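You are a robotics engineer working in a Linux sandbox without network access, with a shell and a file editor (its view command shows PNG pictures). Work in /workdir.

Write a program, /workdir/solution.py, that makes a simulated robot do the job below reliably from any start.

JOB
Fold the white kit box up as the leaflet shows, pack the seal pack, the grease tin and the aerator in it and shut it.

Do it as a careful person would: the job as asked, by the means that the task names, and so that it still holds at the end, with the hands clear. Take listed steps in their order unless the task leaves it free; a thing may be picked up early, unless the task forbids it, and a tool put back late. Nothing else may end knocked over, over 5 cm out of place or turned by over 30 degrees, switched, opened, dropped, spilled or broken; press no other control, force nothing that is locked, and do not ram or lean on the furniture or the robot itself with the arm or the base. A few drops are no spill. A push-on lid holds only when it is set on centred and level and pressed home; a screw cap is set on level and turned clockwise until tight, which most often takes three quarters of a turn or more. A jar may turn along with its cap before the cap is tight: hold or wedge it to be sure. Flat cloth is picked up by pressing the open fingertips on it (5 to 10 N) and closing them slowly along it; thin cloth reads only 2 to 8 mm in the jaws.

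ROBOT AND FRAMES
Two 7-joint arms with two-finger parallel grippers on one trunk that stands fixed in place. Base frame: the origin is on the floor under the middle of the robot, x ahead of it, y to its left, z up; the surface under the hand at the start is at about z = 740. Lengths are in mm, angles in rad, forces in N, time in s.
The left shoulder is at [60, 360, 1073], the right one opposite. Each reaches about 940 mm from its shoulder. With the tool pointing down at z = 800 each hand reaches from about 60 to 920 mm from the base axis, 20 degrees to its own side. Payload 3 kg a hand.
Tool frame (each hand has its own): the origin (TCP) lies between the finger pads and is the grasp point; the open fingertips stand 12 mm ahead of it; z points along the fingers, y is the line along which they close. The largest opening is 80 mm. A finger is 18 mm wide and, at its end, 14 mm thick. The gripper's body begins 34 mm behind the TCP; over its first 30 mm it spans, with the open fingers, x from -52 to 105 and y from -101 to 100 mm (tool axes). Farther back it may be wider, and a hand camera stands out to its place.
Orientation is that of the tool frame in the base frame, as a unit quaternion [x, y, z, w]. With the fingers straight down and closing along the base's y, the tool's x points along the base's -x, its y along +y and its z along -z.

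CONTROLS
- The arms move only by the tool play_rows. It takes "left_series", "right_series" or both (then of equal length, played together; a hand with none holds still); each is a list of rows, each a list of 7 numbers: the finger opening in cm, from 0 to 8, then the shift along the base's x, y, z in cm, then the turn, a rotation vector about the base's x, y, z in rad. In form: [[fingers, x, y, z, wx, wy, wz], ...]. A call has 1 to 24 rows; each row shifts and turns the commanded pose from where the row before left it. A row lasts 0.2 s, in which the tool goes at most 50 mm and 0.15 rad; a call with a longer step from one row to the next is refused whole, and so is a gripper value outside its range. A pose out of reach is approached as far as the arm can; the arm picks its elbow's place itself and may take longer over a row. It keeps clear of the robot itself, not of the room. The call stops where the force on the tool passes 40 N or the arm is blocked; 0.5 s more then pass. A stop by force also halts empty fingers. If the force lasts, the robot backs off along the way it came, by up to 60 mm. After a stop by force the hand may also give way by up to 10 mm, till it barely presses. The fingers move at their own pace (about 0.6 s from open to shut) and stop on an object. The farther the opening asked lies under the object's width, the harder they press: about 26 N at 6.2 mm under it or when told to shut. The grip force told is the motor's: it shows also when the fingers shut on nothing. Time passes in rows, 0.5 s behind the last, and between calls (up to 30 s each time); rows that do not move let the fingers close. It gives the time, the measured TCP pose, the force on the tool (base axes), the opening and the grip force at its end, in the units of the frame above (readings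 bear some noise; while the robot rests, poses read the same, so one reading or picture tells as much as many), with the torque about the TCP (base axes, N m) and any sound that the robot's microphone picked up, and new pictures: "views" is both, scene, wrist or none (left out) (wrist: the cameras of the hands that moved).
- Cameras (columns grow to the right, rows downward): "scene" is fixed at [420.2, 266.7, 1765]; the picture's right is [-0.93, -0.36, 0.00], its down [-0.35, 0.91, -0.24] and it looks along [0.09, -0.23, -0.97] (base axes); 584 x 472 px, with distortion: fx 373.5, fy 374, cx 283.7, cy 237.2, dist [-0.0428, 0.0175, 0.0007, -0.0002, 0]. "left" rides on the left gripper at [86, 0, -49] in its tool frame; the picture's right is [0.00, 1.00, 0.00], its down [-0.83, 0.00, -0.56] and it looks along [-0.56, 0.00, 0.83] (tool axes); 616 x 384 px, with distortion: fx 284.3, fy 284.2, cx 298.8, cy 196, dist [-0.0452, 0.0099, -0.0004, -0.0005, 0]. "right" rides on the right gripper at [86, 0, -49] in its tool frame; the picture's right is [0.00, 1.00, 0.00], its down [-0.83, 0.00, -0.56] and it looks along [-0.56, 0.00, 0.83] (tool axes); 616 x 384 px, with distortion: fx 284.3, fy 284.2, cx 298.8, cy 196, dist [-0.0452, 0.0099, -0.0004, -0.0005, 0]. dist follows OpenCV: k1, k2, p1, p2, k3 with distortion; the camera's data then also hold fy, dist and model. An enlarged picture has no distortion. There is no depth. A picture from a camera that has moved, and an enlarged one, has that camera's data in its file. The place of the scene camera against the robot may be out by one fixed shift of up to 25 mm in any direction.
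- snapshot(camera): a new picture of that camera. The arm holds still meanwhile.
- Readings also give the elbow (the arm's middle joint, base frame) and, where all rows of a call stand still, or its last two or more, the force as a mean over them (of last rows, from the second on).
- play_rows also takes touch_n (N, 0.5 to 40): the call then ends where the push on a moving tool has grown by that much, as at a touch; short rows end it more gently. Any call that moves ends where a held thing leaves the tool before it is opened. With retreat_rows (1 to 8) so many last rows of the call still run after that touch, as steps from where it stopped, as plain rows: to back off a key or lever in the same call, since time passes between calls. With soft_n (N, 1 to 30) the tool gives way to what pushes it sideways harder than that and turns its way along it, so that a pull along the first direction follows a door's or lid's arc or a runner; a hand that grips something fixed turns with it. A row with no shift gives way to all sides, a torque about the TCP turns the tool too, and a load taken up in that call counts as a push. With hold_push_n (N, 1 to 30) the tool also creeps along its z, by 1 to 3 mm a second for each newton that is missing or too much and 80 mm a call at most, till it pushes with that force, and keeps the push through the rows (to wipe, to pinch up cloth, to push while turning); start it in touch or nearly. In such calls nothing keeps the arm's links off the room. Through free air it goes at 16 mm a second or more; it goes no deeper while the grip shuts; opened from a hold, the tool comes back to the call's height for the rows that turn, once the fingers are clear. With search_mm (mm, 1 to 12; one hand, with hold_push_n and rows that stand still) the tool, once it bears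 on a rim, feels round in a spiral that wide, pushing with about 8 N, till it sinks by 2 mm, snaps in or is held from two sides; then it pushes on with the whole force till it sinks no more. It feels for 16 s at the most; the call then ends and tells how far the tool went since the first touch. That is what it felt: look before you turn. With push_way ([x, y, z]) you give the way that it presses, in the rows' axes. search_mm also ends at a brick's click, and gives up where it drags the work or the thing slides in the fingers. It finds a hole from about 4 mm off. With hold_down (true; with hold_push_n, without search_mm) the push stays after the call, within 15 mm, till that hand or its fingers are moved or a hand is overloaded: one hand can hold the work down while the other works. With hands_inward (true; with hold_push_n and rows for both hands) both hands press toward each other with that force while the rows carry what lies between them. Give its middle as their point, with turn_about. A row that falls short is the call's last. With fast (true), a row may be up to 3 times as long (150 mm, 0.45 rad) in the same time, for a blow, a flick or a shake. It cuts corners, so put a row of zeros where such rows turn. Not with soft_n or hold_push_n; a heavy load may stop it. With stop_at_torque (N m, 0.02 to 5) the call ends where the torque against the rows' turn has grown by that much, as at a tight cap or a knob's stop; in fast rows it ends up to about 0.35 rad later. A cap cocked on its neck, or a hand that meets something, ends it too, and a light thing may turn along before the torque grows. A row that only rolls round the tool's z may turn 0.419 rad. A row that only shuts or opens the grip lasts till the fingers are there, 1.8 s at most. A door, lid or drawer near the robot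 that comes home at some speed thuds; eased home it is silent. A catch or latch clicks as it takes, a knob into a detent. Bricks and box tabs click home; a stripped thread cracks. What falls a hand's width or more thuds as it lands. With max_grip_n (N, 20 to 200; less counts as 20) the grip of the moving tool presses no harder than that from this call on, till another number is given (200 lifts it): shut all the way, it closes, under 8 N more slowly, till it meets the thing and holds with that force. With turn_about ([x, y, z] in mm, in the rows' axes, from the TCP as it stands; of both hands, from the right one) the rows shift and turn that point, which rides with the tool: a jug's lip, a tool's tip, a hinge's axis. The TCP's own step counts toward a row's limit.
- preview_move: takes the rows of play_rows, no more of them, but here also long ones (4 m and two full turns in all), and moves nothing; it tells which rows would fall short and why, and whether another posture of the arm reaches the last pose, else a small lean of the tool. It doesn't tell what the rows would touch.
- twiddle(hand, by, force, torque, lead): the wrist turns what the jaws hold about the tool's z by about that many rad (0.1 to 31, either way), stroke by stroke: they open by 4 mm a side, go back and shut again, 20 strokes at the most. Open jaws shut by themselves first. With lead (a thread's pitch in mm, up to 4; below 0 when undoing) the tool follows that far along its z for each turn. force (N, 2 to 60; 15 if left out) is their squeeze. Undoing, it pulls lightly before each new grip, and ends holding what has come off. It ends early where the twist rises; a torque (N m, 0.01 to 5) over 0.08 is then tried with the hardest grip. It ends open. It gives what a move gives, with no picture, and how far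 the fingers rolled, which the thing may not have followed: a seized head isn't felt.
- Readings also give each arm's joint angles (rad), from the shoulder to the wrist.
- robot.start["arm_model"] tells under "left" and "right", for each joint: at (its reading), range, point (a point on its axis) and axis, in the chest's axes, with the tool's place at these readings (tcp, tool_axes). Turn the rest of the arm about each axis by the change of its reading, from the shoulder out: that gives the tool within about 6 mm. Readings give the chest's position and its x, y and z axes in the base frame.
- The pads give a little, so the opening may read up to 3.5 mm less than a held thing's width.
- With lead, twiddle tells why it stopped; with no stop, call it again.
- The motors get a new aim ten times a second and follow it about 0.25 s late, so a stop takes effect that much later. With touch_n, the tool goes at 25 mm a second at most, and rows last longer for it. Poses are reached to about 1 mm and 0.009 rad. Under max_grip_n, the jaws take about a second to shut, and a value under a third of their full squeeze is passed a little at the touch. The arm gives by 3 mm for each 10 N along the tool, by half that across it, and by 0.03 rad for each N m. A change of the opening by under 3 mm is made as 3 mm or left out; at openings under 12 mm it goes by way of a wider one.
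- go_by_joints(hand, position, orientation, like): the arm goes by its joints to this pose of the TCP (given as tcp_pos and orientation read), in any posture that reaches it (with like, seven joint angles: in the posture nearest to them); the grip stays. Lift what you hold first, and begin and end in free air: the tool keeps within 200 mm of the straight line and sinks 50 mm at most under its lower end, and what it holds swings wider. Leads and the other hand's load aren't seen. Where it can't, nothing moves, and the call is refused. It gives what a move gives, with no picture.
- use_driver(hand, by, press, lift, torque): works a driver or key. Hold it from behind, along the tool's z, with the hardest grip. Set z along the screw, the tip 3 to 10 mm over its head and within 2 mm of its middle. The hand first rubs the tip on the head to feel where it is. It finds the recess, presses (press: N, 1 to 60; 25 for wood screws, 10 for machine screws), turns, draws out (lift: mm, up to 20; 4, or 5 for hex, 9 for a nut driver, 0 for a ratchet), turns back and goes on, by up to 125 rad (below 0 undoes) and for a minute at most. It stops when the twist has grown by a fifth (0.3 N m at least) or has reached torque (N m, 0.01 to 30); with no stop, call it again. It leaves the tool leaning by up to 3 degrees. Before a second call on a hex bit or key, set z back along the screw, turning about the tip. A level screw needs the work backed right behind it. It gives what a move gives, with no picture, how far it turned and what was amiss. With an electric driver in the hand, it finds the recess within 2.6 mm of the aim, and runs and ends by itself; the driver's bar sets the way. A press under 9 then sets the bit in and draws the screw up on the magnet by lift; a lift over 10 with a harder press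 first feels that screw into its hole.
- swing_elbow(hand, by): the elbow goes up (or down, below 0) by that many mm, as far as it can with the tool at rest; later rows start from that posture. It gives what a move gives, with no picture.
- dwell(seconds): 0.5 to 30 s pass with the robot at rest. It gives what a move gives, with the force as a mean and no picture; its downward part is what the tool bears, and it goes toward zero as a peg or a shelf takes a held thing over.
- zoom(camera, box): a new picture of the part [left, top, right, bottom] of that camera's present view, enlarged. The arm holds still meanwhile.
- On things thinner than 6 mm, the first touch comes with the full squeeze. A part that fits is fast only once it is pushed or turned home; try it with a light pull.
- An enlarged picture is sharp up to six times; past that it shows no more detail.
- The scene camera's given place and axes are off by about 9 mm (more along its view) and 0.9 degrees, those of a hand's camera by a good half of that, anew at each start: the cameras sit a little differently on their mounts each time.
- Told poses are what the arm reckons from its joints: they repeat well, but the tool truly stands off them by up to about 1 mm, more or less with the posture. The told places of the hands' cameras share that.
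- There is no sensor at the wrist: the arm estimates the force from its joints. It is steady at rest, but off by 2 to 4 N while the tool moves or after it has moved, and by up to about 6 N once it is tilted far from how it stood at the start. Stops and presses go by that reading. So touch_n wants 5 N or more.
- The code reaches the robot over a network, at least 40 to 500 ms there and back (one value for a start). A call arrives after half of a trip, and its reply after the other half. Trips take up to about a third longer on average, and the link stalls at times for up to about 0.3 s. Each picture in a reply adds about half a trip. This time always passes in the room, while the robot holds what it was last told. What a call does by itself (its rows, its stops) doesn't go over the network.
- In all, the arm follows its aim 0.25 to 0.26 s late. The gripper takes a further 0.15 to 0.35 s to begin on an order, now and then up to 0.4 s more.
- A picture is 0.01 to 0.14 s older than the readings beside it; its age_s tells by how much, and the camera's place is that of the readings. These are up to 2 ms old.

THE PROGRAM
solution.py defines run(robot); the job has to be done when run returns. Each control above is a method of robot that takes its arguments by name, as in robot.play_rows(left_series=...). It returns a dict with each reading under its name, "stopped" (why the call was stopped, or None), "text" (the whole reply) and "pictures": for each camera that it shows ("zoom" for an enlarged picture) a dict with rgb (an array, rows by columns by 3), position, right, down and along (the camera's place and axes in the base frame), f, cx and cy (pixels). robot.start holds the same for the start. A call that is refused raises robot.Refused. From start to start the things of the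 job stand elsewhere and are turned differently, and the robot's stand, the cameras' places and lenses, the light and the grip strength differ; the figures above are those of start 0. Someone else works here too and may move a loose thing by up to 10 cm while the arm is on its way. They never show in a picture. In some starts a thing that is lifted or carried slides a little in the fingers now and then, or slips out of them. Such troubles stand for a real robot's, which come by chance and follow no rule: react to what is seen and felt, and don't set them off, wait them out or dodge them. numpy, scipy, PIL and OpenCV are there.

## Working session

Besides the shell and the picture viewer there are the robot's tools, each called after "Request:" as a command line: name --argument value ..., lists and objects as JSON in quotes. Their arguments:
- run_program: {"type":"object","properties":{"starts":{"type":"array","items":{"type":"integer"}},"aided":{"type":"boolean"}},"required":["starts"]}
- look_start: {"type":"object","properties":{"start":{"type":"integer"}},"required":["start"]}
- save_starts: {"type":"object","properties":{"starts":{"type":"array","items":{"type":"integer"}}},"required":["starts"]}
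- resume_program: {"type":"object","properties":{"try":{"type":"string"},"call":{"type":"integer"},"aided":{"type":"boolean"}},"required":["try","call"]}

Start 0 reads:
clock: 0.0
left_tcp_pos: [561.2, 274.1, 1043.6]
left_orientation: [0.0, 1.0, 0.0, 0.001]
left_contact_force: [0.0, 0.0, 0.0]
left_torque: [0.0, 0.0, 0.0]
left_finger_gap: 80.0
left_finger_force: 0.1
left_joint angles: [0.098, -0.086, 0.07, 2.246, 0.007, 0.981, 0.164]
left_elbow: [114.1, 349.0, 1395.0]
right_tcp_pos: [652.5, -175.1, 980.0]
right_orientation: [-0.001, 1.0, 0.0, -0.001]
right_contact_force: [0.0, 0.0, 0.0]
right_torque: [0.0, 0.0, 0.0]
right_finger_gap: 80.0
right_finger_force: 0.0
right_joint angles: [0.22, 0.311, 0.089, 1.897, -0.033, 0.935, 0.323]
right_elbow: [229.0, -315.1, 1348.9]
chest position: [0.2, -0.2, 1073.0]
chest axes: [[1.0, 0.0, 0.0], [0.0, 1.0, 0.0], [0.0, 0.0, 1.0]]
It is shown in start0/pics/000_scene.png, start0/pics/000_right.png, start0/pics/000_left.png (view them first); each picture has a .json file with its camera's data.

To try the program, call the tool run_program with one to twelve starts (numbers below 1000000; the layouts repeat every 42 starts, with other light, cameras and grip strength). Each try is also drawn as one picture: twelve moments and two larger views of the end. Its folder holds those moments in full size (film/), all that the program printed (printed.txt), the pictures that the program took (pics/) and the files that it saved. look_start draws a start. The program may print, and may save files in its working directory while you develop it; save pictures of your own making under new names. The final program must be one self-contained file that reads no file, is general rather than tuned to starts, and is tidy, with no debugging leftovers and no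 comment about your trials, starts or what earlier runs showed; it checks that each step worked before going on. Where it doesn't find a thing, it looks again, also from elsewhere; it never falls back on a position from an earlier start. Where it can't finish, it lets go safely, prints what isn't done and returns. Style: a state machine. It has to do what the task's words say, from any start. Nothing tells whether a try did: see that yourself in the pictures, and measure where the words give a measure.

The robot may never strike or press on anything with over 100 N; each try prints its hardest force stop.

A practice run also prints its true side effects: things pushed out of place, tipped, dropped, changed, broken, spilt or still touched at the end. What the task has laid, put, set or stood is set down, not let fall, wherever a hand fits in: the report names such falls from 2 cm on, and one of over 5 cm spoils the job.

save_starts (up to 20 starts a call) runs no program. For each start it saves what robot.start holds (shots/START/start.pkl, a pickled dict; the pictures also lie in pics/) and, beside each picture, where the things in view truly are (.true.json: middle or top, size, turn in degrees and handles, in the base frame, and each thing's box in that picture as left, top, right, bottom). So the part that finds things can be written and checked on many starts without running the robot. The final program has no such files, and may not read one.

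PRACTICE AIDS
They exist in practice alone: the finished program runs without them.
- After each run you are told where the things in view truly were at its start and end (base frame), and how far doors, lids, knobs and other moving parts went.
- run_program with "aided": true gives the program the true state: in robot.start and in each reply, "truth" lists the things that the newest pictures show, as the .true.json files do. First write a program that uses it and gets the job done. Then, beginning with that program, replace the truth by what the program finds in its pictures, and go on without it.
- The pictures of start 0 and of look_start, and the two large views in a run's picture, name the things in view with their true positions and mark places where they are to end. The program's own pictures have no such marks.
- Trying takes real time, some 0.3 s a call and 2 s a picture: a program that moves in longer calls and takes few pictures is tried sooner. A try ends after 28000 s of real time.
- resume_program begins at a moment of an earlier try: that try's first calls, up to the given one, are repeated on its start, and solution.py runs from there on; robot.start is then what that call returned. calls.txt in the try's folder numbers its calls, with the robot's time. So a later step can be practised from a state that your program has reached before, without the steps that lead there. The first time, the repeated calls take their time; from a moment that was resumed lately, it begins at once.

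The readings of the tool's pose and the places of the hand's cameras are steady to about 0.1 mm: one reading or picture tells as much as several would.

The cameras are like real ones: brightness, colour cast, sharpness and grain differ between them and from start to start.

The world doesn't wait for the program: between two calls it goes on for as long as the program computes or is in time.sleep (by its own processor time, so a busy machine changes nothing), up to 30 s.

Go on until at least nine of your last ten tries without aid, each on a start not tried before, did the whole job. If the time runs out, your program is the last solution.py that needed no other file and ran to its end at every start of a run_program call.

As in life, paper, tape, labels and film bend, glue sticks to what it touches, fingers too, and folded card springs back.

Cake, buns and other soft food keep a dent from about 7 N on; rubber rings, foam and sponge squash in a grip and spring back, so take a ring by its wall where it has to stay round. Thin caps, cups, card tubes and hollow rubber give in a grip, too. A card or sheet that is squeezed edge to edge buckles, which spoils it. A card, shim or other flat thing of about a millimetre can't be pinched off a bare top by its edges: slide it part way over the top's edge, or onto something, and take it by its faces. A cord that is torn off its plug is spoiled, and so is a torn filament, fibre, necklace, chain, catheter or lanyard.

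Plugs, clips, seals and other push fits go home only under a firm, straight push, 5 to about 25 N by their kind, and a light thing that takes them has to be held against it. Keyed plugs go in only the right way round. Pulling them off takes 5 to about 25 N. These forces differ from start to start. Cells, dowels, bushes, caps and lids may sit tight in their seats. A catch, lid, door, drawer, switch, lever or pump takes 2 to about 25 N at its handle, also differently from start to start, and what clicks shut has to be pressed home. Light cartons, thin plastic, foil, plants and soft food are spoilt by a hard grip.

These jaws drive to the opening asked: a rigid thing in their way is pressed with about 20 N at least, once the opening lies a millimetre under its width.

```bash
cd /workdir; ls -laR . | head -50; for f in start0/pics/*.json; do echo $f; cat $f; echo; done; nproc; free -g
```

```text
.:
total 16
drwxr-xr-x  4 agent agent 4096 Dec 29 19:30 .
drwxr-xr-x 22 root  root  4096 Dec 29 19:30 ..
drwxr-xr-x  2 agent agent 4096 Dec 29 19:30 pics
drwxr-xr-x  3 agent agent 4096 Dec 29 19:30 start0

./pics:
total 8
drwxr-xr-x 2 agent agent 4096 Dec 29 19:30 .
drwxr-xr-x 4 agent agent 4096 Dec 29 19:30 ..

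./start0:
total 12
drwxr-xr-x 3 agent agent 4096 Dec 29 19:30 .
drwxr-xr-x 4 agent agent 4096 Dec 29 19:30 ..
drwxr-xr-x 2 agent agent 4096 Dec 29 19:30 pics

./start0/pics:
total 1136
drwxr-xr-x 2 agent agent   4096 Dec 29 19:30 .
drwxr-xr-x 3 agent agent   4096 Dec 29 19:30 ..
-rw-r--r-- 1 agent agent    274 Jan  1  1970 000_left.json
-rw-r--r-- 1 agent agent 371485 Jan  1  1970 000_left.png
-rw-r--r-- 1 agent agent    271 Jan  1  1970 000_right.json
-rw-r--r-- 1 agent agent 360833 Jan  1  1970 000_right.png
-rw-r--r-- 1 agent agent    276 Jan  1  1970 000_scene.json
-rw-r--r-- 1 agent agent 402793 Jan  1  1970 000_scene.png
start0/pics/000_left.json
{"position": [475.4, 273.5, 1093.1], "right": [0.0017, 1.0, -0.0001], "down": [0.8261, -0.0013, 0.5635], "along": [0.5635, -0.001, -0.8261], "f": 284.3, "cx": 298.8, "cy": 196.0, "fy": 284.2, "dist": [-0.0452, 0.0099, -0.0004, -0.0005, 0], "model": "radial", "age_s": 0.035}
start0/pics/000_right.json
{"position": [565.7, -175.1, 1029.9], "right": [-0.0002, 1.0, 0.0003], "down": [0.8276, 0.0, 0.5613], "along": [0.5613, 0.0004, -0.8276], "f": 284.3, "cx": 298.8, "cy": 196.0, "fy": 284.2, "dist": [-0.0452, 0.0099, -0.0004, -0.0005, 0], "model": "radial", "age_s": 0.034}
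start0/pics/000_scene.json
{"position": [420.2, 266.7, 1765.0], "right": [-0.9341, -0.3569, 0.0], "down": [-0.3462, 0.9061, -0.2434], "along": [0.0869, -0.2274, -0.9699], "f": 373.5, "cx": 283.7, "cy": 237.2, "fy": 374.0, "dist": [-0.0428, 0.0175, 0.0007, -0.0002, 0], "model": "radial", "age_s": 0.026}
2
               total        used        free      shared  buff/cache   available
Mem:               3           0           3           0           0           3
Swap:              0           0           0
```

View /workdir/start0/pics/000_scene.png

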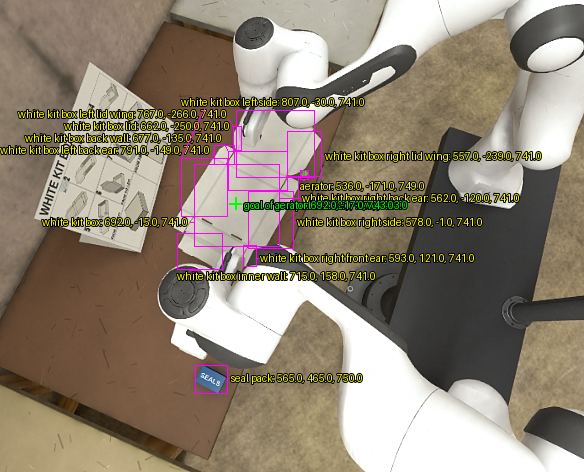

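View /workdir/start0/pics/000_right.png

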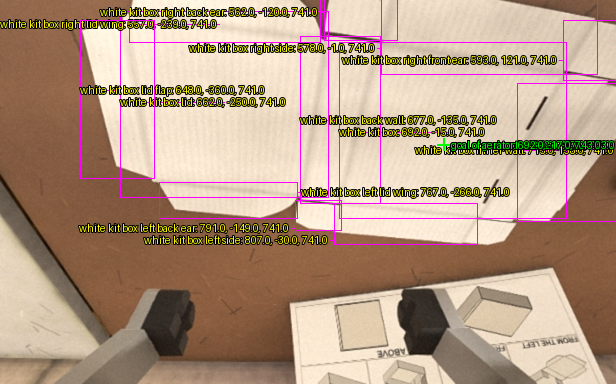

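View /workdir/start0/pics/000_left.png

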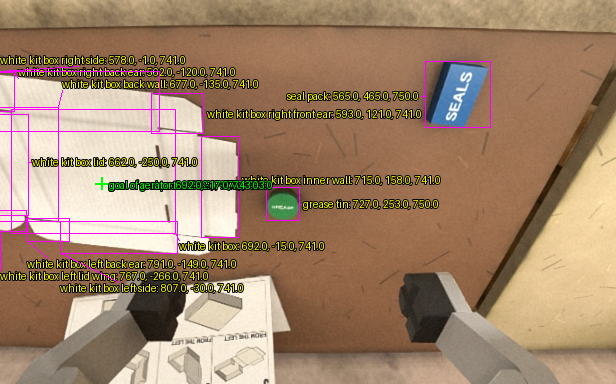

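Request:
save_starts --starts '[0,1,2,3,4,5,6,7,8,9,10,11,12,13,14,15,16,17,18,19]'

```text
shots/0: start.pkl, pics/000_scene.true.json, pics/000_right.true.json, pics/000_left.true.json
shots/1: start.pkl, pics/000_scene.true.json, pics/000_right.true.json, pics/000_left.true.json
shots/2: start.pkl, pics/000_scene.true.json, pics/000_right.true.json, pics/000_left.true.json
shots/3: start.pkl, pics/000_scene.true.json, pics/000_right.true.json, pics/000_left.true.json
shots/4: start.pkl, pics/000_scene.true.json, pics/000_right.true.json, pics/000_left.true.json
shots/5: start.pkl, pics/000_scene.true.json, pics/000_right.true.json, pics/000_left.true.json
shots/6: start.pkl, pics/000_scene.true.json, pics/000_right.true.json, pics/000_left.true.json
shots/7: start.pkl, pics/000_scene.true.json, pics/000_right.true.json, pics/000_left.true.json
shots/8: start.pkl, pics/000_scene.true.json, pics/000_right.true.json, pics/000_left.true.json
shots/9: start.pkl, pics/000_scene.true.json, pics/000_right.true.json, pics/000_left.true.json
shots/10: start.pkl, pics/000_scene.true.json, pics/000_right.true.json, pics/000_left.true.json
shots/11: start.pkl, pics/000_scene.true.json, pics/000_right.true.json, pics/000_left.true.json
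shots/12: start.pkl, pics/000_scene.true.json, pics/000_right.true.json, pics/000_left.true.json
shots/13: start.pkl, pics/000_scene.true.json, pics/000_right.true.json, pics/000_left.true.json
shots/14: start.pkl, pics/000_scene.true.json, pics/000_right.true.json, pics/000_left.true.json
shots/15: start.pkl, pics/000_scene.true.json, pics/000_right.true.json, pics/000_left.true.json
shots/16: start.pkl, pics/000_scene.true.json, pics/000_right.true.json, pics/000_left.true.json
shots/17: start.pkl, pics/000_scene.true.json, pics/000_right.true.json, pics/000_left.true.json
shots/18: start.pkl, pics/000_scene.true.json, pics/000_right.true.json, pics/000_left.true.json
shots/19: start.pkl, pics/000_scene.true.json, pics/000_right.true.json, pics/000_left.true.json
```

```bash
cd /workdir; ls shots/0 shots/0/pics; cat shots/0/pics/000_scene.true.json; echo; cat shots/0/pics/000_right.true.json; echo; python3 -c "
import pickle
d=pickle.load(open('shots/0/start.pkl','rb'))
for k,v in d.items():
    if k=='pictures':
        for c,p in v.items(): print(c,{a:(b if a!='rgb' else b.shape) for a,b in p.items()})
    else: print(k,':',v)
"; python3 --version; pip list 2>/dev/null
```

```text
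shots/0:
pics
start.pkl

shots/0/pics:
000_left.json
000_left.png
000_left.true.json
000_right.json
000_right.png
000_right.true.json
000_scene.json
000_scene.png
000_scene.true.json
{"time_s": 0.0, "things": [{"name": "white kit box", "centre": [692.0, -15.0, 741.0], "size": [183.0, 193.0, 3.0], "yaw": 173.0, "tilt": 0, "foot_top_z": [740.0, 743.0], "box": [194, 164, 279, 246]}, {"name": "seal pack", "centre": [565.0, 465.0, 750.0], "size": [70.0, 45.0, 20.0], "yaw": 175.0, "tilt": 0, "foot_top_z": [740.0, 760.0], "box": [195, 365, 227, 393]}, {"name": "white kit box inside", "top": [692.0, -17.0, 743.0], "size": [156.0, 156.0], "yaw": 173.0}, {"name": "grease tin", "centre": [727.0, 253.0, 750.0], "size": [48.0, 48.0, 20.0], "yaw": 86.0, "tilt": 0, "foot_top_z": [740.0, 760.0]}, {"name": "aerator", "centre": [536.0, -171.0, 749.0], "size": [24.0, 24.0, 19.0], "yaw": -81.0, "tilt": 0, "foot_top_z": [740.0, 759.0], "box": [300, 170, 308, 179]}, {"name": "white kit box back wall", "centre": [677.0, -135.0, 741.0], "moves": "turns", "axis": [-0.99, 0.13, 0.0], "pivot": [680.0, -111.0, 741.0], "now": -0.0, "shut_open": [90.0, 0.0], "box": [228, 151, 287, 190]}, {"name": "white kit box lid", "centre": [662.0, -250.0, 741.0], "moves": "turns", "axis": [-0.99, 0.13, 0.0], "pivot": [674.0, -159.0, 741.0], "now": 0.0, "shut_open": [90.0, 0.0], "box": [236, 110, 314, 177]}, {"name": "white kit box right back ear", "centre": [562.0, -120.0, 741.0], "handles": [[564.0, -141.0, 741.0]], "moves": "turns", "axis": [-0.99, 0.13, 0.0], "pivot": [565.0, -93.0, 741.0], "now": 0.0, "shut_open": [90.0, 0.0], "box": [279, 177, 298, 198]}, {"name": "white kit box right lid wing", "centre": [557.0, -239.0, 741.0], "handles": [[542.0, -249.0, 741.0]], "moves": "turns", "axis": [0.13, 0.99, 0.0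], "pivot": [576.0, -239.0, 741.0], "now": 0.0, "shut_open": [90.0, 0.0], "box": [287, 131, 321, 176]}, {"name": "white kit box left back ear", "centre": [791.0, -149.0, 741.0], "handles": [[779.0, -168.0, 741.0]], "moves": "turns", "axis": [-0.99, 0.13, 0.0], "pivot": [796.0, -123.0, 741.0], "now": 0.0, "shut_open": [90.0, 0.0], "box": [214, 145, 234, 164]}, {"name": "white kit box left lid wing", "centre": [767.0, -266.0, 741.0], "handles": [[778.0, -279.0, 741.0]], "moves": "turns", "axis": [-0.13, -0.99, 0.0], "pivot": [748.0, -261.0, 741.0], "now": 0.0, "shut_open": [90.0, 0.0], "box": [233, 126, 241, 150]}, {"name": "white kit box lid flap", "centre": [648.0, -360.0, 741.0], "handles": [[646.0, -372.0, 741.0]], "moves": "turns", "axis": [-0.99, 0.13, 0.0], "pivot": [651.0, -340.0, 741.0], "now": 0.0, "shut_open": [90.0, 0.0]}, {"name": "white kit box right side", "centre": [578.0, -1.0, 741.0], "moves": "turns", "axis": [0.13, 0.99, 0.0], "pivot": [602.0, -4.0, 741.0], "now": 0.0, "shut_open": [90.0, 0.0], "box": [248, 191, 293, 248]}, {"name": "white kit box left side", "centre": [807.0, -30.0, 741.0], "moves": "turns", "axis": [-0.13, -0.99, 0.0], "pivot": [783.0, -27.0, 741.0], "now": 0.0, "shut_open": [90.0, 0.0], "box": [181, 158, 227, 216]}, {"name": "white kit box right front ear", "centre": [593.0, 121.0, 741.0], "handles": [[600.0, 143.0, 741.0]], "moves": "turns", "axis": [0.99, -0.13, 0.0], "pivot": [589.0, 92.0, 741.0], "now": -0.0, "shut_open": [90.0, 0.0], "box": [243, 245, 256, 266]}, {"name": "white kit box inner wall", "centre": [715.0, 158.0, 741.0], "handles": [[717.0, 174.0, 741.0]], "moves": "turns", "axis": [0.99, -0.13, 0.0], "pivot": [712.0, 135.0, 741.0], "now": 0.0, "shut_open": [90.0, 0.0], "box": [177, 233, 222, 269]}]}
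{"time_s": 0.0, "things": [{"name": "white kit box", "centre": [692.0, -15.0, 741.0], "size": [183.0, 193.0, 3.0], "yaw": 173.0, "tilt": 0, "foot_top_z": [740.0, 743.0], "box": [339, 42, 566, 218]}, {"name": "seal pack", "centre": [565.0, 465.0, 750.0], "size": [70.0, 45.0, 20.0], "yaw": 175.0, "tilt": 0, "foot_top_z": [740.0, 760.0]}, {"name": "white kit box inside", "top": [692.0, -17.0, 743.0], "size": [156.0, 156.0], "yaw": 173.0}, {"name": "grease tin", "centre": [727.0, 253.0, 750.0], "size": [48.0, 48.0, 20.0], "yaw": 86.0, "tilt": 0, "foot_top_z": [740.0, 760.0]}, {"name": "aerator", "centre": [536.0, -171.0, 749.0], "size": [24.0, 24.0, 19.0], "yaw": -81.0, "tilt": 0, "foot_top_z": [740.0, 759.0]}, {"name": "white kit box back wall", "centre": [677.0, -135.0, 741.0], "moves": "turns", "axis": [-0.99, 0.13, 0.0], "pivot": [680.0, -111.0, 741.0], "now": -0.0, "shut_open": [90.0, 0.0], "box": [300, 36, 380, 203]}, {"name": "white kit box lid", "centre": [662.0, -250.0, 741.0], "moves": "turns", "axis": [-0.99, 0.13, 0.0], "pivot": [674.0, -159.0, 741.0], "now": 0.0, "shut_open": [90.0, 0.0], "box": [120, 11, 328, 197]}, {"name": "white kit box right back ear", "centre": [562.0, -120.0, 741.0], "handles": [[564.0, -141.0, 741.0]], "moves": "turns", "axis": [-0.99, 0.13, 0.0], "pivot": [565.0, -93.0, 741.0], "now": 0.0, "shut_open": [90.0, 0.0], "box": [324, -10, 397, 40]}, {"name": "white kit box right lid wing", "centre": [557.0, -239.0, 741.0], "handles": [[542.0, -249.0, 741.0]], "moves": "turns", "axis": [0.13, 0.99, 0.0], "pivot": [576.0, -239.0, 741.0], "now": 0.0, "shut_open": [90.0, 0.0], "box": [129, -10, 320, 42]}, {"name": "white kit box left back ear", "centre": [791.0, -149.0, 741.0], "handles": [[779.0, -168.0, 741.0]], "moves": "turns", "axis": [-0.99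, 0.13, 0.0], "pivot": [796.0, -123.0, 741.0], "now": 0.0, "shut_open": [90.0, 0.0], "box": [295, 200, 341, 230]}, {"name": "white kit box left lid wing", "centre": [767.0, -266.0, 741.0], "handles": [[778.0, -279.0, 741.0]], "moves": "turns", "axis": [-0.13, -0.99, 0.0], "pivot": [748.0, -261.0, 741.0], "now": 0.0, "shut_open": [90.0, 0.0], "box": [159, 182, 297, 218]}, {"name": "white kit box lid flap", "centre": [648.0, -360.0, 741.0], "handles": [[646.0, -372.0, 741.0]], "moves": "turns", "axis": [-0.99, 0.13, 0.0], "pivot": [651.0, -340.0, 741.0], "now": 0.0, "shut_open": [90.0, 0.0], "box": [80, 20, 154, 178]}, {"name": "white kit box right side", "centre": [578.0, -1.0, 741.0], "moves": "turns", "axis": [0.13, 0.99, 0.0], "pivot": [602.0, -4.0, 741.0], "now": 0.0, "shut_open": [90.0, 0.0], "box": [381, -10, 597, 74]}, {"name": "white kit box left side", "centre": [807.0, -30.0, 741.0], "moves": "turns", "axis": [-0.13, -0.99, 0.0], "pivot": [783.0, -27.0, 741.0], "now": 0.0, "shut_open": [90.0, 0.0], "box": [334, 203, 477, 244]}, {"name": "white kit box right front ear", "centre": [593.0, 121.0, 741.0], "handles": [[600.0, 143.0, 741.0]], "moves": "turns", "axis": [0.99, -0.13, 0.0], "pivot": [589.0, 92.0, 741.0], "now": -0.0, "shut_open": [90.0, 0.0], "box": [563, 20, 620, 80]}, {"name": "white kit box inner wall", "centre": [715.0, 158.0, 741.0], "handles": [[717.0, 174.0, 741.0]], "moves": "turns", "axis": [0.99, -0.13, 0.0], "pivot": [712.0, 135.0, 741.0], "now": 0.0, "shut_open": [90.0, 0.0], "box": [517, 83, 621, 221]}]}
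stopped : None
text : clock: 0.0
left_tcp_pos: [561.2, 274.1, 1043.6]
left_orientation: [0.0, 1.0, 0.0, 0.001]
left_contact_force: [0.0, 0.0, 0.0]
left_torque: [0.0, 0.0, 0.0]
left_finger_gap: 80.0
left_finger_force: 0.1
left_joint angles: [0.098, -0.086, 0.07, 2.246, 0.007, 0.981, 0.164]
left_elbow: [114.1, 349.0, 1395.0]
right_tcp_pos: [652.5, -175.1, 980.0]
right_orientation: [-0.001, 1.0, 0.0, -0.001]
right_contact_force: [0.0, 0.0, 0.0]
right_torque: [0.0, 0.0, 0.0]
right_finger_gap: 80.0
right_finger_force: 0.0
right_joint angles: [0.22, 0.311, 0.089, 1.897, -0.033, 0.935, 0.323]
right_elbow: [229.0, -315.1, 1348.9]
chest position: [0.2, -0.2, 1073.0]
chest axes: [[1.0, 0.0, 0.0], [0.0, 1.0, 0.0], [0.0, 0.0, 1.0]]
clock : 0.0
left_tcp_pos : [561.2, 274.1, 1043.6]
left_orientation : [0.0, 1.0, 0.0, 0.001]
left_contact_force : [0.0, 0.0, 0.0]
left_torque : [0.0, 0.0, 0.0]
left_finger_gap : 80.0
left_finger_force : 0.1
left_joint angles : [0.098, -0.086, 0.07, 2.246, 0.007, 0.981, 0.164]
left_elbow : [114.1, 349.0, 1395.0]
right_tcp_pos : [652.5, -175.1, 980.0]
right_orientation : [-0.001, 1.0, 0.0, -0.001]
right_contact_force : [0.0, 0.0, 0.0]
right_torque : [0.0, 0.0, 0.0]
right_finger_gap : 80.0
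right_finger_force : 0.0
right_joint angles : [0.22, 0.311, 0.089, 1.897, -0.033, 0.935, 0.323]
right_elbow : [229.0, -315.1, 1348.9]
chest position : [0.2, -0.2, 1073.0]
chest axes : [[1.0, 0.0, 0.0], [0.0, 1.0, 0.0], [0.0, 0.0, 1.0]]
scene {'position': array([ 420.2,  266.7, 1765. ]), 'right': array([-0.9341, -0.3569,  0.    ]), 'down': array([-0.3462,  0.9061, -0.2434]), 'along': array([ 0.0869, -0.2274, -0.9699]), 'f': 373.5, 'cx': 283.7, 'cy': 237.2, 'fy': 374.0, 'dist': array([-0.0428,  0.0175,  0.0007, -0.0002,  0.    ]), 'model': 'radial', 'age_s': 0.026, 'rgb': (472, 584, 3)}
right {'position': array([ 565.7, -175.1, 1029.9]), 'right': array([-2.e-04,  1.e+00,  3.e-04]), 'down': array([0.8276, 0.    , 0.5613]), 'along': array([ 5.613e-01,  4.000e-04, -8.276e-01]), 'f': 284.3, 'cx': 298.8, 'cy': 196.0, 'fy': 284.2, 'dist': array([-0.0452,  0.0099, -0.0004, -0.0005,  0.    ]), 'model': 'radial', 'age_s': 0.034, 'rgb': (384, 616, 3)}
left {'position': array([ 475.4,  273.5, 1093.1]), 'right': array([ 1.7e-03,  1.0e+00, -1.0e-04]), 'down': array([ 0.8261, -0.0013,  0.5635]), 'along': array([ 0.5635, -0.001 , -0.8261]), 'f': 284.3, 'cx': 298.8, 'cy': 196.0, 'fy': 284.2, 'dist': array([-0.0452,  0.0099, -0.0004, -0.0005,  0.    ]), 'model': 'radial', 'age_s': 0.035, 'rgb': (384, 616, 3)}
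arm_model : {'left': {'at': [0.09809, -0.08639, 0.07051, 2.24537, 0.0075, 0.98053, 0.16336], 'range': [[-2.86234, 2.86234], [-1.72788, 1.72788], [-2.86234, 2.86234], [0.10472, 3.03687], [-2.86234, 2.86234], [-0.57596, 3.12414], [-3.64774, 2.07694]], 'point': [[60.0, 360.0, 0.0], [60.0, 360.0, 0.0], [32.9, 362.7, 314.8], [113.9, 348.9, 321.9], [474.1, 288.6, 177.4], [474.1, 288.6, 177.4], [561.1, 274.1, 70.5]], 'axis': [[0.0, 0.0, -1.0], [0.0979, 0.9952, 0.0], [0.0858, -0.0084, -0.9963], [0.1675, 0.9859, 0.0061], [-0.8206, 0.136, 0.5551], [0.1634, 0.9866, -0.0002], [-0.0017, 0.0005, 1.0]], 'slides': [False, False, False, False, False, False, False], 'tcp': [561.3, 274.1, -29.5], 'tool_axes': [[-1.0, 0.0008, -0.0017], [0.0008, 1.0, -0.0005], [0.0017, -0.0005, -1.0]]}, 'right': {'at': [0.22009, 0.31119, 0.08849, 1.89647, -0.03299, 0.93619, 0.32306], 'range': [[-2.86234, 2.86234], [-1.72788, 1.72788], [-2.86234, 2.86234], [0.10472, 3.03687], [-2.86234, 2.86234], [-0.57596, 3.12414], [-3.64774, 2.07694]], 'point': [[60.0, -360.0, 0.0], [60.0, -360.0, 0.0], [154.4, -338.9, 300.8], [229.2, -314.7, 275.7], [569.4, -203.2, 114.1], [569.4, -203.2, 114.1], [652.7, -175.2, 7.0]], 'axis': [[0.0, 0.0, 1.0], [-0.2183, 0.9759, 0.0], [0.2988, 0.0668, 0.952], [-0.2996, 0.9537, 0.0271], [0.7629, 0.2565, -0.5935], [-0.3184, 0.948, 0.0005], [-0.001, 0.0002, -1.0]], 'slides': [False, False, False, False, False, False, False], 'tcp': [652.6, -175.2, -93.0], 'tool_axes': [[-1.0, -0.0009, 0.001], [-0.0009, 1.0, 0.0002], [-0.001, 0.0002, -1.0]]}}
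Python 3.13.15
```

View /workdir/shots/0/pics/000_scene.png

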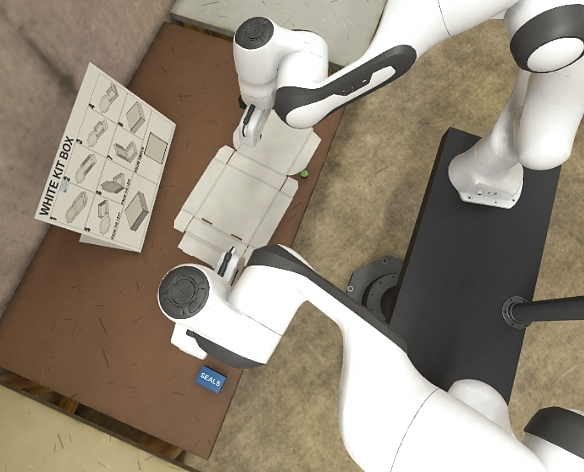

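Request:
save_starts --starts '[20,21,22,23,24,25,26,27,28,29,30,31,32,33,34,35,36,37,38,39]'

```text
shots/20: start.pkl, pics/000_scene.true.json, pics/000_right.true.json, pics/000_left.true.json
shots/21: start.pkl, pics/000_scene.true.json, pics/000_right.true.json, pics/000_left.true.json
shots/22: start.pkl, pics/000_scene.true.json, pics/000_right.true.json, pics/000_left.true.json
shots/23: start.pkl, pics/000_scene.true.json, pics/000_right.true.json, pics/000_left.true.json
shots/24: start.pkl, pics/000_scene.true.json, pics/000_right.true.json, pics/000_left.true.json
shots/25: start.pkl, pics/000_scene.true.json, pics/000_right.true.json, pics/000_left.true.json
shots/26: start.pkl, pics/000_scene.true.json, pics/000_right.true.json, pics/000_left.true.json
shots/27: start.pkl, pics/000_scene.true.json, pics/000_right.true.json, pics/000_left.true.json
shots/28: start.pkl, pics/000_scene.true.json, pics/000_right.true.json, pics/000_left.true.json
shots/29: start.pkl, pics/000_scene.true.json, pics/000_right.true.json, pics/000_left.true.json
shots/30: start.pkl, pics/000_scene.true.json, pics/000_right.true.json, pics/000_left.true.json
shots/31: start.pkl, pics/000_scene.true.json, pics/000_right.true.json, pics/000_left.true.json
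shots/32: start.pkl, pics/000_scene.true.json, pics/000_right.true.json, pics/000_left.true.json
shots/33: start.pkl, pics/000_scene.true.json, pics/000_right.true.json, pics/000_left.true.json
shots/34: start.pkl, pics/000_scene.true.json, pics/000_right.true.json, pics/000_left.true.json
shots/35: start.pkl, pics/000_scene.true.json, pics/000_right.true.json, pics/000_left.true.json
shots/36: start.pkl, pics/000_scene.true.json, pics/000_right.true.json, pics/000_left.true.json
shots/37: start.pkl, pics/000_scene.true.json, pics/000_right.true.json, pics/000_left.true.json
shots/38: start.pkl, pics/000_scene.true.json, pics/000_right.true.json, pics/000_left.true.json
shots/39: start.pkl, pics/000_scene.true.json, pics/000_right.true.json, pics/000_left.true.json
```

```bash
cd /workdir; cat > summ.py <<'E'
import json,pickle,sys,glob,os
import numpy as np
for s in sorted(int(x) for x in os.listdir('shots')):
    th={}
    for c in ['scene','left','right']:
        for t in json.load(open(f'shots/{s}/pics/000_{c}.true.json'))['things']:
            th.setdefault(t['name'],t)
    d=pickle.load(open(f'shots/{s}/start.pkl','rb'))
    b=th['white kit box']
    o=[f"{s:2d} box {b['centre']} {b['size']} yaw {b['yaw']} in {th['white kit box inside']['size']}"]
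    for n in th:
        if not n.startswith('white kit box'):
            o.append(f"{n[:5]} {[int(x) for x in th[n]['centre']]} {[int(x) for x in th[n]['size']]} {int(th[n]['yaw'])}")
    print(' | '.join(o))
    print('     ',d['left_tcp_pos'],d['right_tcp_pos'],d['chest position'], d['pictures']['scene']['position'])
E
python3 summ.py
python3 - <<'E'
from PIL import Image
for k in range(2):
    W=Image.new('RGB',(584*3,472*3))
    for i in range(9):
        W.paste(Image.open(f'/workdir/shots/{k*9+i+1}/pics/000_scene.png'),(584*(i%3),472*(i//3)))
    W.save(f'/workdir/m{k}.png')
E
```

```text
 0 box [692.0, -15.0, 741.0] [183.0, 193.0, 3.0] yaw 173.0 in [156.0, 156.0] | seal  [565, 465, 750] [70, 45, 20] 175 | greas [727, 253, 750] [48, 48, 20] 86 | aerat [536, -171, 749] [24, 24, 19] -81
      [561.2, 274.1, 1043.6] [652.5, -175.1, 980.0] [0.2, -0.2, 1073.0] [ 420.2  266.7 1765. ]
 1 box [628.0, -46.0, 741.0] [183.0, 193.0, 3.0] yaw 161.0 in [156.0, 156.0] | seal  [649, 268, 750] [70, 45, 20] 162 | greas [483, 308, 750] [48, 48, 20] -130 | aerat [782, -411, 749] [24, 24, 19] -110
      [521.3, 227.9, 1058.8] [617.4, -211.0, 975.2] [0.0, -0.0, 1072.8] [  -97.1 -1079.5  1916.4]
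 2 box [688.0, -111.0, 741.0] [183.0, 193.0, 3.0] yaw -172.0 in [156.0, 156.0] | seal  [556, 269, 750] [70, 45, 20] -109 | greas [642, 286, 750] [48, 48, 20] -149 | aerat [558, -420, 749] [24, 24, 19] -3
      [554.1, 217.1, 1055.2] [488.2, -234.8, 1003.9] [0.1, 0.0, 1072.9] [ 325.5 -761.2 1444.9]
 3 box [600.0, 180.0, 741.0] [183.0, 193.0, 3.0] yaw 150.0 in [156.0, 156.0] | seal  [777, 541, 750] [70, 45, 20] 45 | greas [661, 403, 750] [48, 48, 20] -61 | aerat [564, -254, 749] [24, 24, 19] 22
      [480.1, 385.3, 980.9] [593.9, -38.1, 1026.4] [0.0, -0.0, 1072.9] [ 559.6  759.6 1583.3]
 4 box [517.0, 80.0, 741.0] [183.0, 193.0, 3.0] yaw -156.0 in [156.0, 156.0] | seal  [665, 531, 750] [70, 45, 20] -169 | greas [414, 509, 750] [48, 48, 20] 169 | aerat [401, -197, 749] [24, 24, 19] -155
      [400.1, 330.5, 1014.5] [409.3, -34.0, 1063.1] [0.1, 0.2, 1072.9] [  191.  -1212.6  1888.8]
 5 box [707.0, 248.0, 741.0] [183.0, 193.0, 3.0] yaw 156.0 in [156.0, 156.0] | seal  [592, 487, 750] [70, 45, 20] 100 | greas [681, 508, 750] [48, 48, 20] -30 | aerat [820, -92, 749] [24, 24, 19] 62
      [457.5, 445.7, 1002.5] [631.5, 0.2, 990.3] [-0.0, -0.0, 1072.8] [ 735.6 -340.8 1538.3]
 6 box [525.0, 43.0, 741.0] [183.0, 193.0, 3.0] yaw -172.0 in [156.0, 156.0] | seal  [567, 428, 750] [70, 45, 20] 154 | greas [680, 375, 750] [48, 48, 20] -2 | aerat [581, -484, 749] [24, 24, 19] -43
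      [534.4, 307.2, 1034.4] [523.9, -185.8, 1018.5] [0.0, 0.1, 1072.9] [  63.5  199.5 2089.2]
 7 box [623.0, 140.0, 741.0] [183.0, 193.0, 3.0] yaw 167.0 in [156.0, 156.0] | seal  [452, 488, 750] [70, 45, 20] -145 | greas [447, 264, 750] [48, 48, 20] 84 | aerat [441, -301, 749] [24, 24, 19] -154
      [474.1, 361.6, 1067.3] [483.5, -40.1, 1033.0] [-0.1, -0.0, 1073.0] [ 130.6 -768.1 1777.7]
 8 box [627.0, 99.0, 741.0] [183.0, 193.0, 3.0] yaw 170.0 in [156.0, 156.0] | seal  [445, 217, 750] [70, 45, 20] -24 | greas [629, 376, 750] [48, 48, 20] 158 | aerat [710, -384, 749] [24, 24, 19] 116
      [539.8, 258.8, 990.5] [625.0, -160.8, 980.0] [0.1, -0.0, 1073.0] [ 168.2 -972.4 1579.9]
 9 box [666.0, 47.0, 741.0] [183.0, 193.0, 3.0] yaw 143.0 in [156.0, 156.0] | seal  [528, 422, 750] [70, 45, 20] -104 | greas [656, 389, 750] [48, 48, 20] 40 | aerat [609, -474, 749] [24, 24, 19] -110
      [562.5, 401.1, 1048.4] [526.7, -147.0, 1002.2] [-0.0, 0.0, 1073.0] [ 419.3 -694.  1568. ]
10 box [655.0, 19.0, 741.0] [183.0, 193.0, 3.0] yaw 160.0 in [156.0, 156.0] | seal  [601, 355, 750] [70, 45, 20] 72 | greas [779, 295, 750] [48, 48, 20] -69 | aerat [574, -475, 749] [24, 24, 19] 2
      [623.9, 267.1, 1021.8] [531.6, -204.8, 972.4] [-0.1, -0.0, 1073.1] [ 215.8 -214.6 2117.4]
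11 box [706.0, 146.0, 741.0] [183.0, 193.0, 3.0] yaw -174.0 in [156.0, 156.0] | seal  [533, 413, 750] [70, 45, 20] -155 | greas [526, 522, 750] [48, 48, 20] -88 | aerat [504, -279, 749] [24, 24, 19] 108
      [407.5, 364.7, 1021.0] [595.4, -18.8, 1029.4] [-0.1, 0.0, 1073.0] [ 238.3  953.9 1842.3]
12 box [585.0, 95.0, 741.0] [183.0, 193.0, 3.0] yaw 179.0 in [156.0, 156.0] | seal  [421, 340, 750] [70, 45, 20] 84 | greas [712, 446, 750] [48, 48, 20] 48 | aerat [430, -167, 749] [24, 24, 19] -165
      [552.4, 362.1, 975.3] [406.5, -60.4, 1072.6] [0.1, -0.1, 1073.1] [ 145.6 -901.1 1521.9]
13 box [627.0, 112.0, 741.0] [183.0, 193.0, 3.0] yaw 155.0 in [156.0, 156.0] | seal  [752, 383, 750] [70, 45, 20] -110 | greas [501, 447, 750] [48, 48, 20] 96 | aerat [679, -328, 749] [24, 24, 19] -89
      [485.7, 402.7, 1069.2] [510.8, -85.4, 1055.9] [0.1, -0.0, 1072.9] [ -20.2 -862.5 1560.6]
14 box [645.0, 166.0, 741.0] [183.0, 193.0, 3.0] yaw 169.0 in [156.0, 156.0] | seal  [459, 405, 750] [70, 45, 20] -160 | greas [611, 470, 750] [48, 48, 20] 112 | aerat [559, -382, 749] [24, 24, 19] 35
      [525.7, 396.7, 980.3] [482.4, -52.0, 991.7] [0.1, 0.1, 1073.1] [ -40.9 -775.5 2226.6]
15 box [562.0, 34.0, 741.0] [183.0, 193.0, 3.0] yaw -172.0 in [156.0, 156.0] | seal  [601, 435, 750] [70, 45, 20] 130 | greas [510, 334, 750] [48, 48, 20] 73 | aerat [694, -376, 749] [24, 24, 19] 158
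      [473.5, 228.5, 1056.6] [551.8, -146.2, 982.3] [-0.1, -0.1, 1073.0] [  62.1  840.7 1694.9]
16 box [595.0, 16.0, 741.0] [183.0, 193.0, 3.0] yaw 179.0 in [156.0, 156.0] | seal  [482, 419, 750] [70, 45, 20] -103 | greas [461, 301, 750] [48, 48, 20] -56 | aerat [447, -335, 749] [24, 24, 19] -102
      [557.8, 316.1, 1075.3] [556.8, -85.6, 983.4] [-0.0, -0.1, 1073.0] [ 506.7  942.7 1167. ]
17 box [654.0, 20.0, 741.0] [183.0, 193.0, 3.0] yaw -17.0 in [156.0, 156.0] | seal  [480, 241, 750] [70, 45, 20] -156 | greas [569, 372, 750] [48, 48, 20] -121 | aerat [608, -270, 749] [24, 24, 19] 168
      [599.4, 318.7, 1014.5] [519.5, -168.7, 1071.8] [0.1, 0.1, 1073.2] [ 142.8 1043.  2100.6]
18 box [642.0, -34.0, 741.0] [183.0, 193.0, 3.0] yaw 0.0 in [156.0, 156.0] | seal  [592, 412, 750] [70, 45, 20] 116 | greas [780, 403, 750] [48, 48, 20] -37 | aerat [673, -355, 749] [24, 24, 19] -19
      [525.8, 218.4, 998.7] [554.9, -161.7, 1027.2] [0.0, -0.0, 1072.9] [ 302.6 1259.5 1992.7]
19 box [705.0, 72.0, 741.0] [183.0, 193.0, 3.0] yaw 180.0 in [156.0, 156.0] | seal  [729, 507, 750] [70, 45, 20] -107 | greas [624, 324, 750] [48, 48, 20] -73 | aerat [845, -351, 749] [24, 24, 19] 3
      [568.7, 369.6, 1045.6] [492.1, -158.2, 1051.6] [0.1, -0.0, 1072.9] [ 421.3  -91.3 1790.1]
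20 box [650.0, 85.0, 741.0] [183.0, 193.0, 3.0] yaw 147.0 in [156.0, 156.0] | seal  [516, 333, 750] [70, 45, 20] 173 | greas [563, 534, 750] [48, 48, 20] 111 | aerat [594, -304, 749] [24, 24, 19] 164
      [427.1, 294.9, 1040.5] [480.3, -68.0, 1036.9] [-0.1, -0.0, 1073.1] [ 505.   795.9 1487.5]
21 box [654.0, 49.0, 741.0] [183.0, 193.0, 3.0] yaw -172.0 in [156.0, 156.0] | seal  [710, 483, 750] [70, 45, 20] 3 | greas [762, 272, 750] [48, 48, 20] 15 | aerat [566, -376, 749] [24, 24, 19] -30
      [505.2, 348.1, 1039.9] [556.3, -185.6, 1016.8] [0.0, -0.3, 1073.0] [ 450.9  719.7 1561.3]
22 box [730.0, -17.0, 741.0] [183.0, 193.0, 3.0] yaw 1.0 in [156.0, 156.0] | seal  [683, 434, 750] [70, 45, 20] -172 | greas [866, 419, 750] [48, 48, 20] -13 | aerat [731, -414, 749] [24, 24, 19] 75
      [477.0, 271.2, 1065.9] [623.1, -235.4, 1070.9] [-0.2, 0.1, 1073.1] [-178.7 1562.3 2168.2]
23 box [593.0, 125.0, 741.0] [183.0, 193.0, 3.0] yaw 163.0 in [156.0, 156.0] | seal  [468, 395, 750] [70, 45, 20] 17 | greas [423, 247, 750] [48, 48, 20] -177 | aerat [599, -394, 749] [24, 24, 19] 107
      [580.1, 384.3, 1002.2] [662.0, -143.7, 1050.1] [-0.1, 0.0, 1073.0] [ 169.    35.4 1760.2]
24 box [580.0, 10.0, 741.0] [183.0, 193.0, 3.0] yaw 176.0 in [156.0, 156.0] | seal  [757, 238, 750] [70, 45, 20] 52 | greas [816, 340, 750] [48, 48, 20] -145 | aerat [653, -572, 749] [24, 24, 19] 133
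      [558.1, 224.1, 1034.2] [612.6, -245.5, 1023.9] [0.1, -0.1, 1073.0] [  -48.6 -1195.6  2061.7]
25 box [597.0, 86.0, 741.0] [183.0, 193.0, 3.0] yaw -180.0 in [156.0, 156.0] | seal  [417, 246, 750] [70, 45, 20] -106 | greas [734, 342, 750] [48, 48, 20] 153 | aerat [498, -433, 749] [24, 24, 19] 150
      [555.9, 281.7, 1056.4] [483.7, -187.4, 990.4] [0.1, -0.1, 1072.9] [ 423.  -715.4 1502.1]
26 box [704.0, -24.0, 741.0] [183.0, 193.0, 3.0] yaw -174.0 in [156.0, 156.0] | seal  [720, 254, 750] [70, 45, 20] -168 | greas [592, 405, 750] [48, 48, 20] 176 | aerat [688, -443, 749] [24, 24, 19] 46
      [519.4, 257.6, 1008.9] [487.0, -224.3, 974.8] [0.1, -0.2, 1073.1] [ 452.6  712.  1409.8]
27 box [643.0, 89.0, 741.0] [183.0, 193.0, 3.0] yaw -171.0 in [156.0, 156.0] | seal  [629, 480, 750] [70, 45, 20] 107 | greas [866, 223, 750] [48, 48, 20] 174 | aerat [651, -441, 749] [24, 24, 19] -177
      [565.5, 358.1, 1048.8] [513.5, -189.8, 1074.3] [-0.1, -0.1, 1073.2] [ 661.5  790.  1590.4]
28 box [577.0, -167.0, 741.0] [183.0, 193.0, 3.0] yaw -20.0 in [156.0, 156.0] | seal  [469, 205, 750] [70, 45, 20] 86 | greas [685, 271, 750] [48, 48, 20] -30 | aerat [707, -405, 749] [24, 24, 19] 97
      [597.8, 257.4, 1022.1] [580.4, -271.3, 1007.3] [-0.1, -0.0, 1073.1] [ 452.2 -712.1 1459.9]
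29 box [582.0, 144.0, 741.0] [183.0, 193.0, 3.0] yaw 166.0 in [156.0, 156.0] | seal  [503, 570, 750] [70, 45, 20] 39 | greas [601, 429, 750] [48, 48, 20] 153 | aerat [548, -340, 749] [24, 24, 19] 30
      [472.3, 409.9, 1047.1] [483.3, -41.0, 1010.6] [-0.1, -0.1, 1072.9] [ 486.8 1205.3 1742. ]
30 box [585.0, 192.0, 741.0] [183.0, 193.0, 3.0] yaw -162.0 in [156.0, 156.0] | seal  [541, 491, 750] [70, 45, 20] -44 | greas [602, 591, 750] [48, 48, 20] 90 | aerat [462, -73, 749] [24, 24, 19] 50
      [500.9, 478.6, 1079.6] [480.8, 67.1, 972.2] [-0.0, -0.0, 1072.9] [ 463.4  873.1 1541. ]
31 box [724.0, 116.0, 741.0] [183.0, 193.0, 3.0] yaw 175.0 in [156.0, 156.0] | seal  [753, 425, 750] [70, 45, 20] 172 | greas [630, 357, 750] [48, 48, 20] 29 | aerat [703, -307, 749] [24, 24, 19] 177
      [529.9, 312.6, 1059.1] [568.1, -145.9, 1078.3] [-0.1, -0.0, 1072.9] [ 461.3 -606.6 1478.5]
32 box [648.0, -102.0, 741.0] [183.0, 193.0, 3.0] yaw 165.0 in [156.0, 156.0] | seal  [501, 141, 750] [70, 45, 20] -22 | greas [609, 231, 750] [48, 48, 20] -37 | aerat [579, -536, 749] [24, 24, 19] 124
      [666.4, 143.2, 1079.4] [571.8, -300.0, 1003.2] [0.0, -0.0, 1073.1] [ 289.4   62.  2082.6]
33 box [639.0, 15.0, 741.0] [183.0, 193.0, 3.0] yaw 160.0 in [156.0, 156.0] | seal  [506, 230, 750] [70, 45, 20] -116 | greas [682, 433, 750] [48, 48, 20] 90 | aerat [418, -154, 749] [24, 24, 19] -8 | leafl [921, -8, 873] [420, 193, 265] -86
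      [516.0, 353.0, 1014.9] [653.3, -180.2, 979.1] [0.2, -0.1, 1073.0] [ 237.7  108.1 1752.7]
34 box [688.0, 10.0, 741.0] [183.0, 193.0, 3.0] yaw 178.0 in [156.0, 156.0] | seal  [570, 266, 750] [70, 45, 20] 20 | greas [822, 236, 750] [48, 48, 20] -72 | aerat [604, -398, 749] [24, 24, 19] 59
      [507.2, 202.8, 1060.0] [522.8, -222.6, 1079.6] [0.0, 0.2, 1073.0] [ 434.9  705.7 1902.2]
35 box [513.0, 67.0, 741.0] [183.0, 193.0, 3.0] yaw -152.0 in [156.0, 156.0] | seal  [571, 310, 750] [70, 45, 20] 146 | greas [525, 423, 750] [48, 48, 20] -28 | aerat [453, -257, 749] [24, 24, 19] 136
      [583.8, 357.1, 977.5] [607.5, -158.8, 1015.8] [-0.2, 0.0, 1072.9] [ 233.2  153.  1768.5]
36 box [655.0, 54.0, 741.0] [183.0, 193.0, 3.0] yaw 155.0 in [156.0, 156.0] | seal  [638, 622, 750] [70, 45, 20] -37 | greas [708, 381, 750] [48, 48, 20] -117 | aerat [611, -355, 749] [24, 24, 19] -106
      [417.7, 310.1, 980.4] [643.9, -196.3, 1005.1] [-0.0, 0.1, 1072.9] [ 363.1  916.7 1490.7]
37 box [648.0, -20.0, 741.0] [183.0, 193.0, 3.0] yaw 180.0 in [156.0, 156.0] | seal  [525, 308, 750] [70, 45, 20] 88 | greas [632, 347, 750] [48, 48, 20] -69 | aerat [534, -443, 749] [24, 24, 19] -172
      [523.0, 307.4, 986.9] [595.0, -198.4, 1009.2] [0.1, -0.0, 1073.1] [   8.5 -597.7 1334.4]
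38 box [544.0, -67.0, 741.0] [183.0, 193.0, 3.0] yaw 177.0 in [156.0, 156.0] | seal  [475, 228, 750] [70, 45, 20] 103 | greas [623, 166, 750] [48, 48, 20] -14 | aerat [526, -536, 749] [24, 24, 19] 97
      [516.1, 153.9, 1028.5] [465.5, -238.2, 986.7] [-0.0, -0.1, 1073.0] [ 161.2  587.9 1349.2]
39 box [712.0, 199.0, 741.0] [183.0, 193.0, 3.0] yaw 163.0 in [156.0, 156.0] | seal  [554, 367, 750] [70, 45, 20] -171 | greas [599, 484, 750] [48, 48, 20] -53 | aerat [541, -171, 749] [24, 24, 19] 24
      [409.3, 316.3, 1062.1] [534.1, -39.0, 1079.8] [0.1, -0.0, 1072.8] [ 546.   893.6 1909.8]
```

Request:
save_starts --starts '[40,41]'

```text
shots/40: start.pkl, pics/000_scene.true.json, pics/000_right.true.json, pics/000_left.true.json
shots/41: start.pkl, pics/000_scene.true.json, pics/000_right.true.json, pics/000_left.true.json
```

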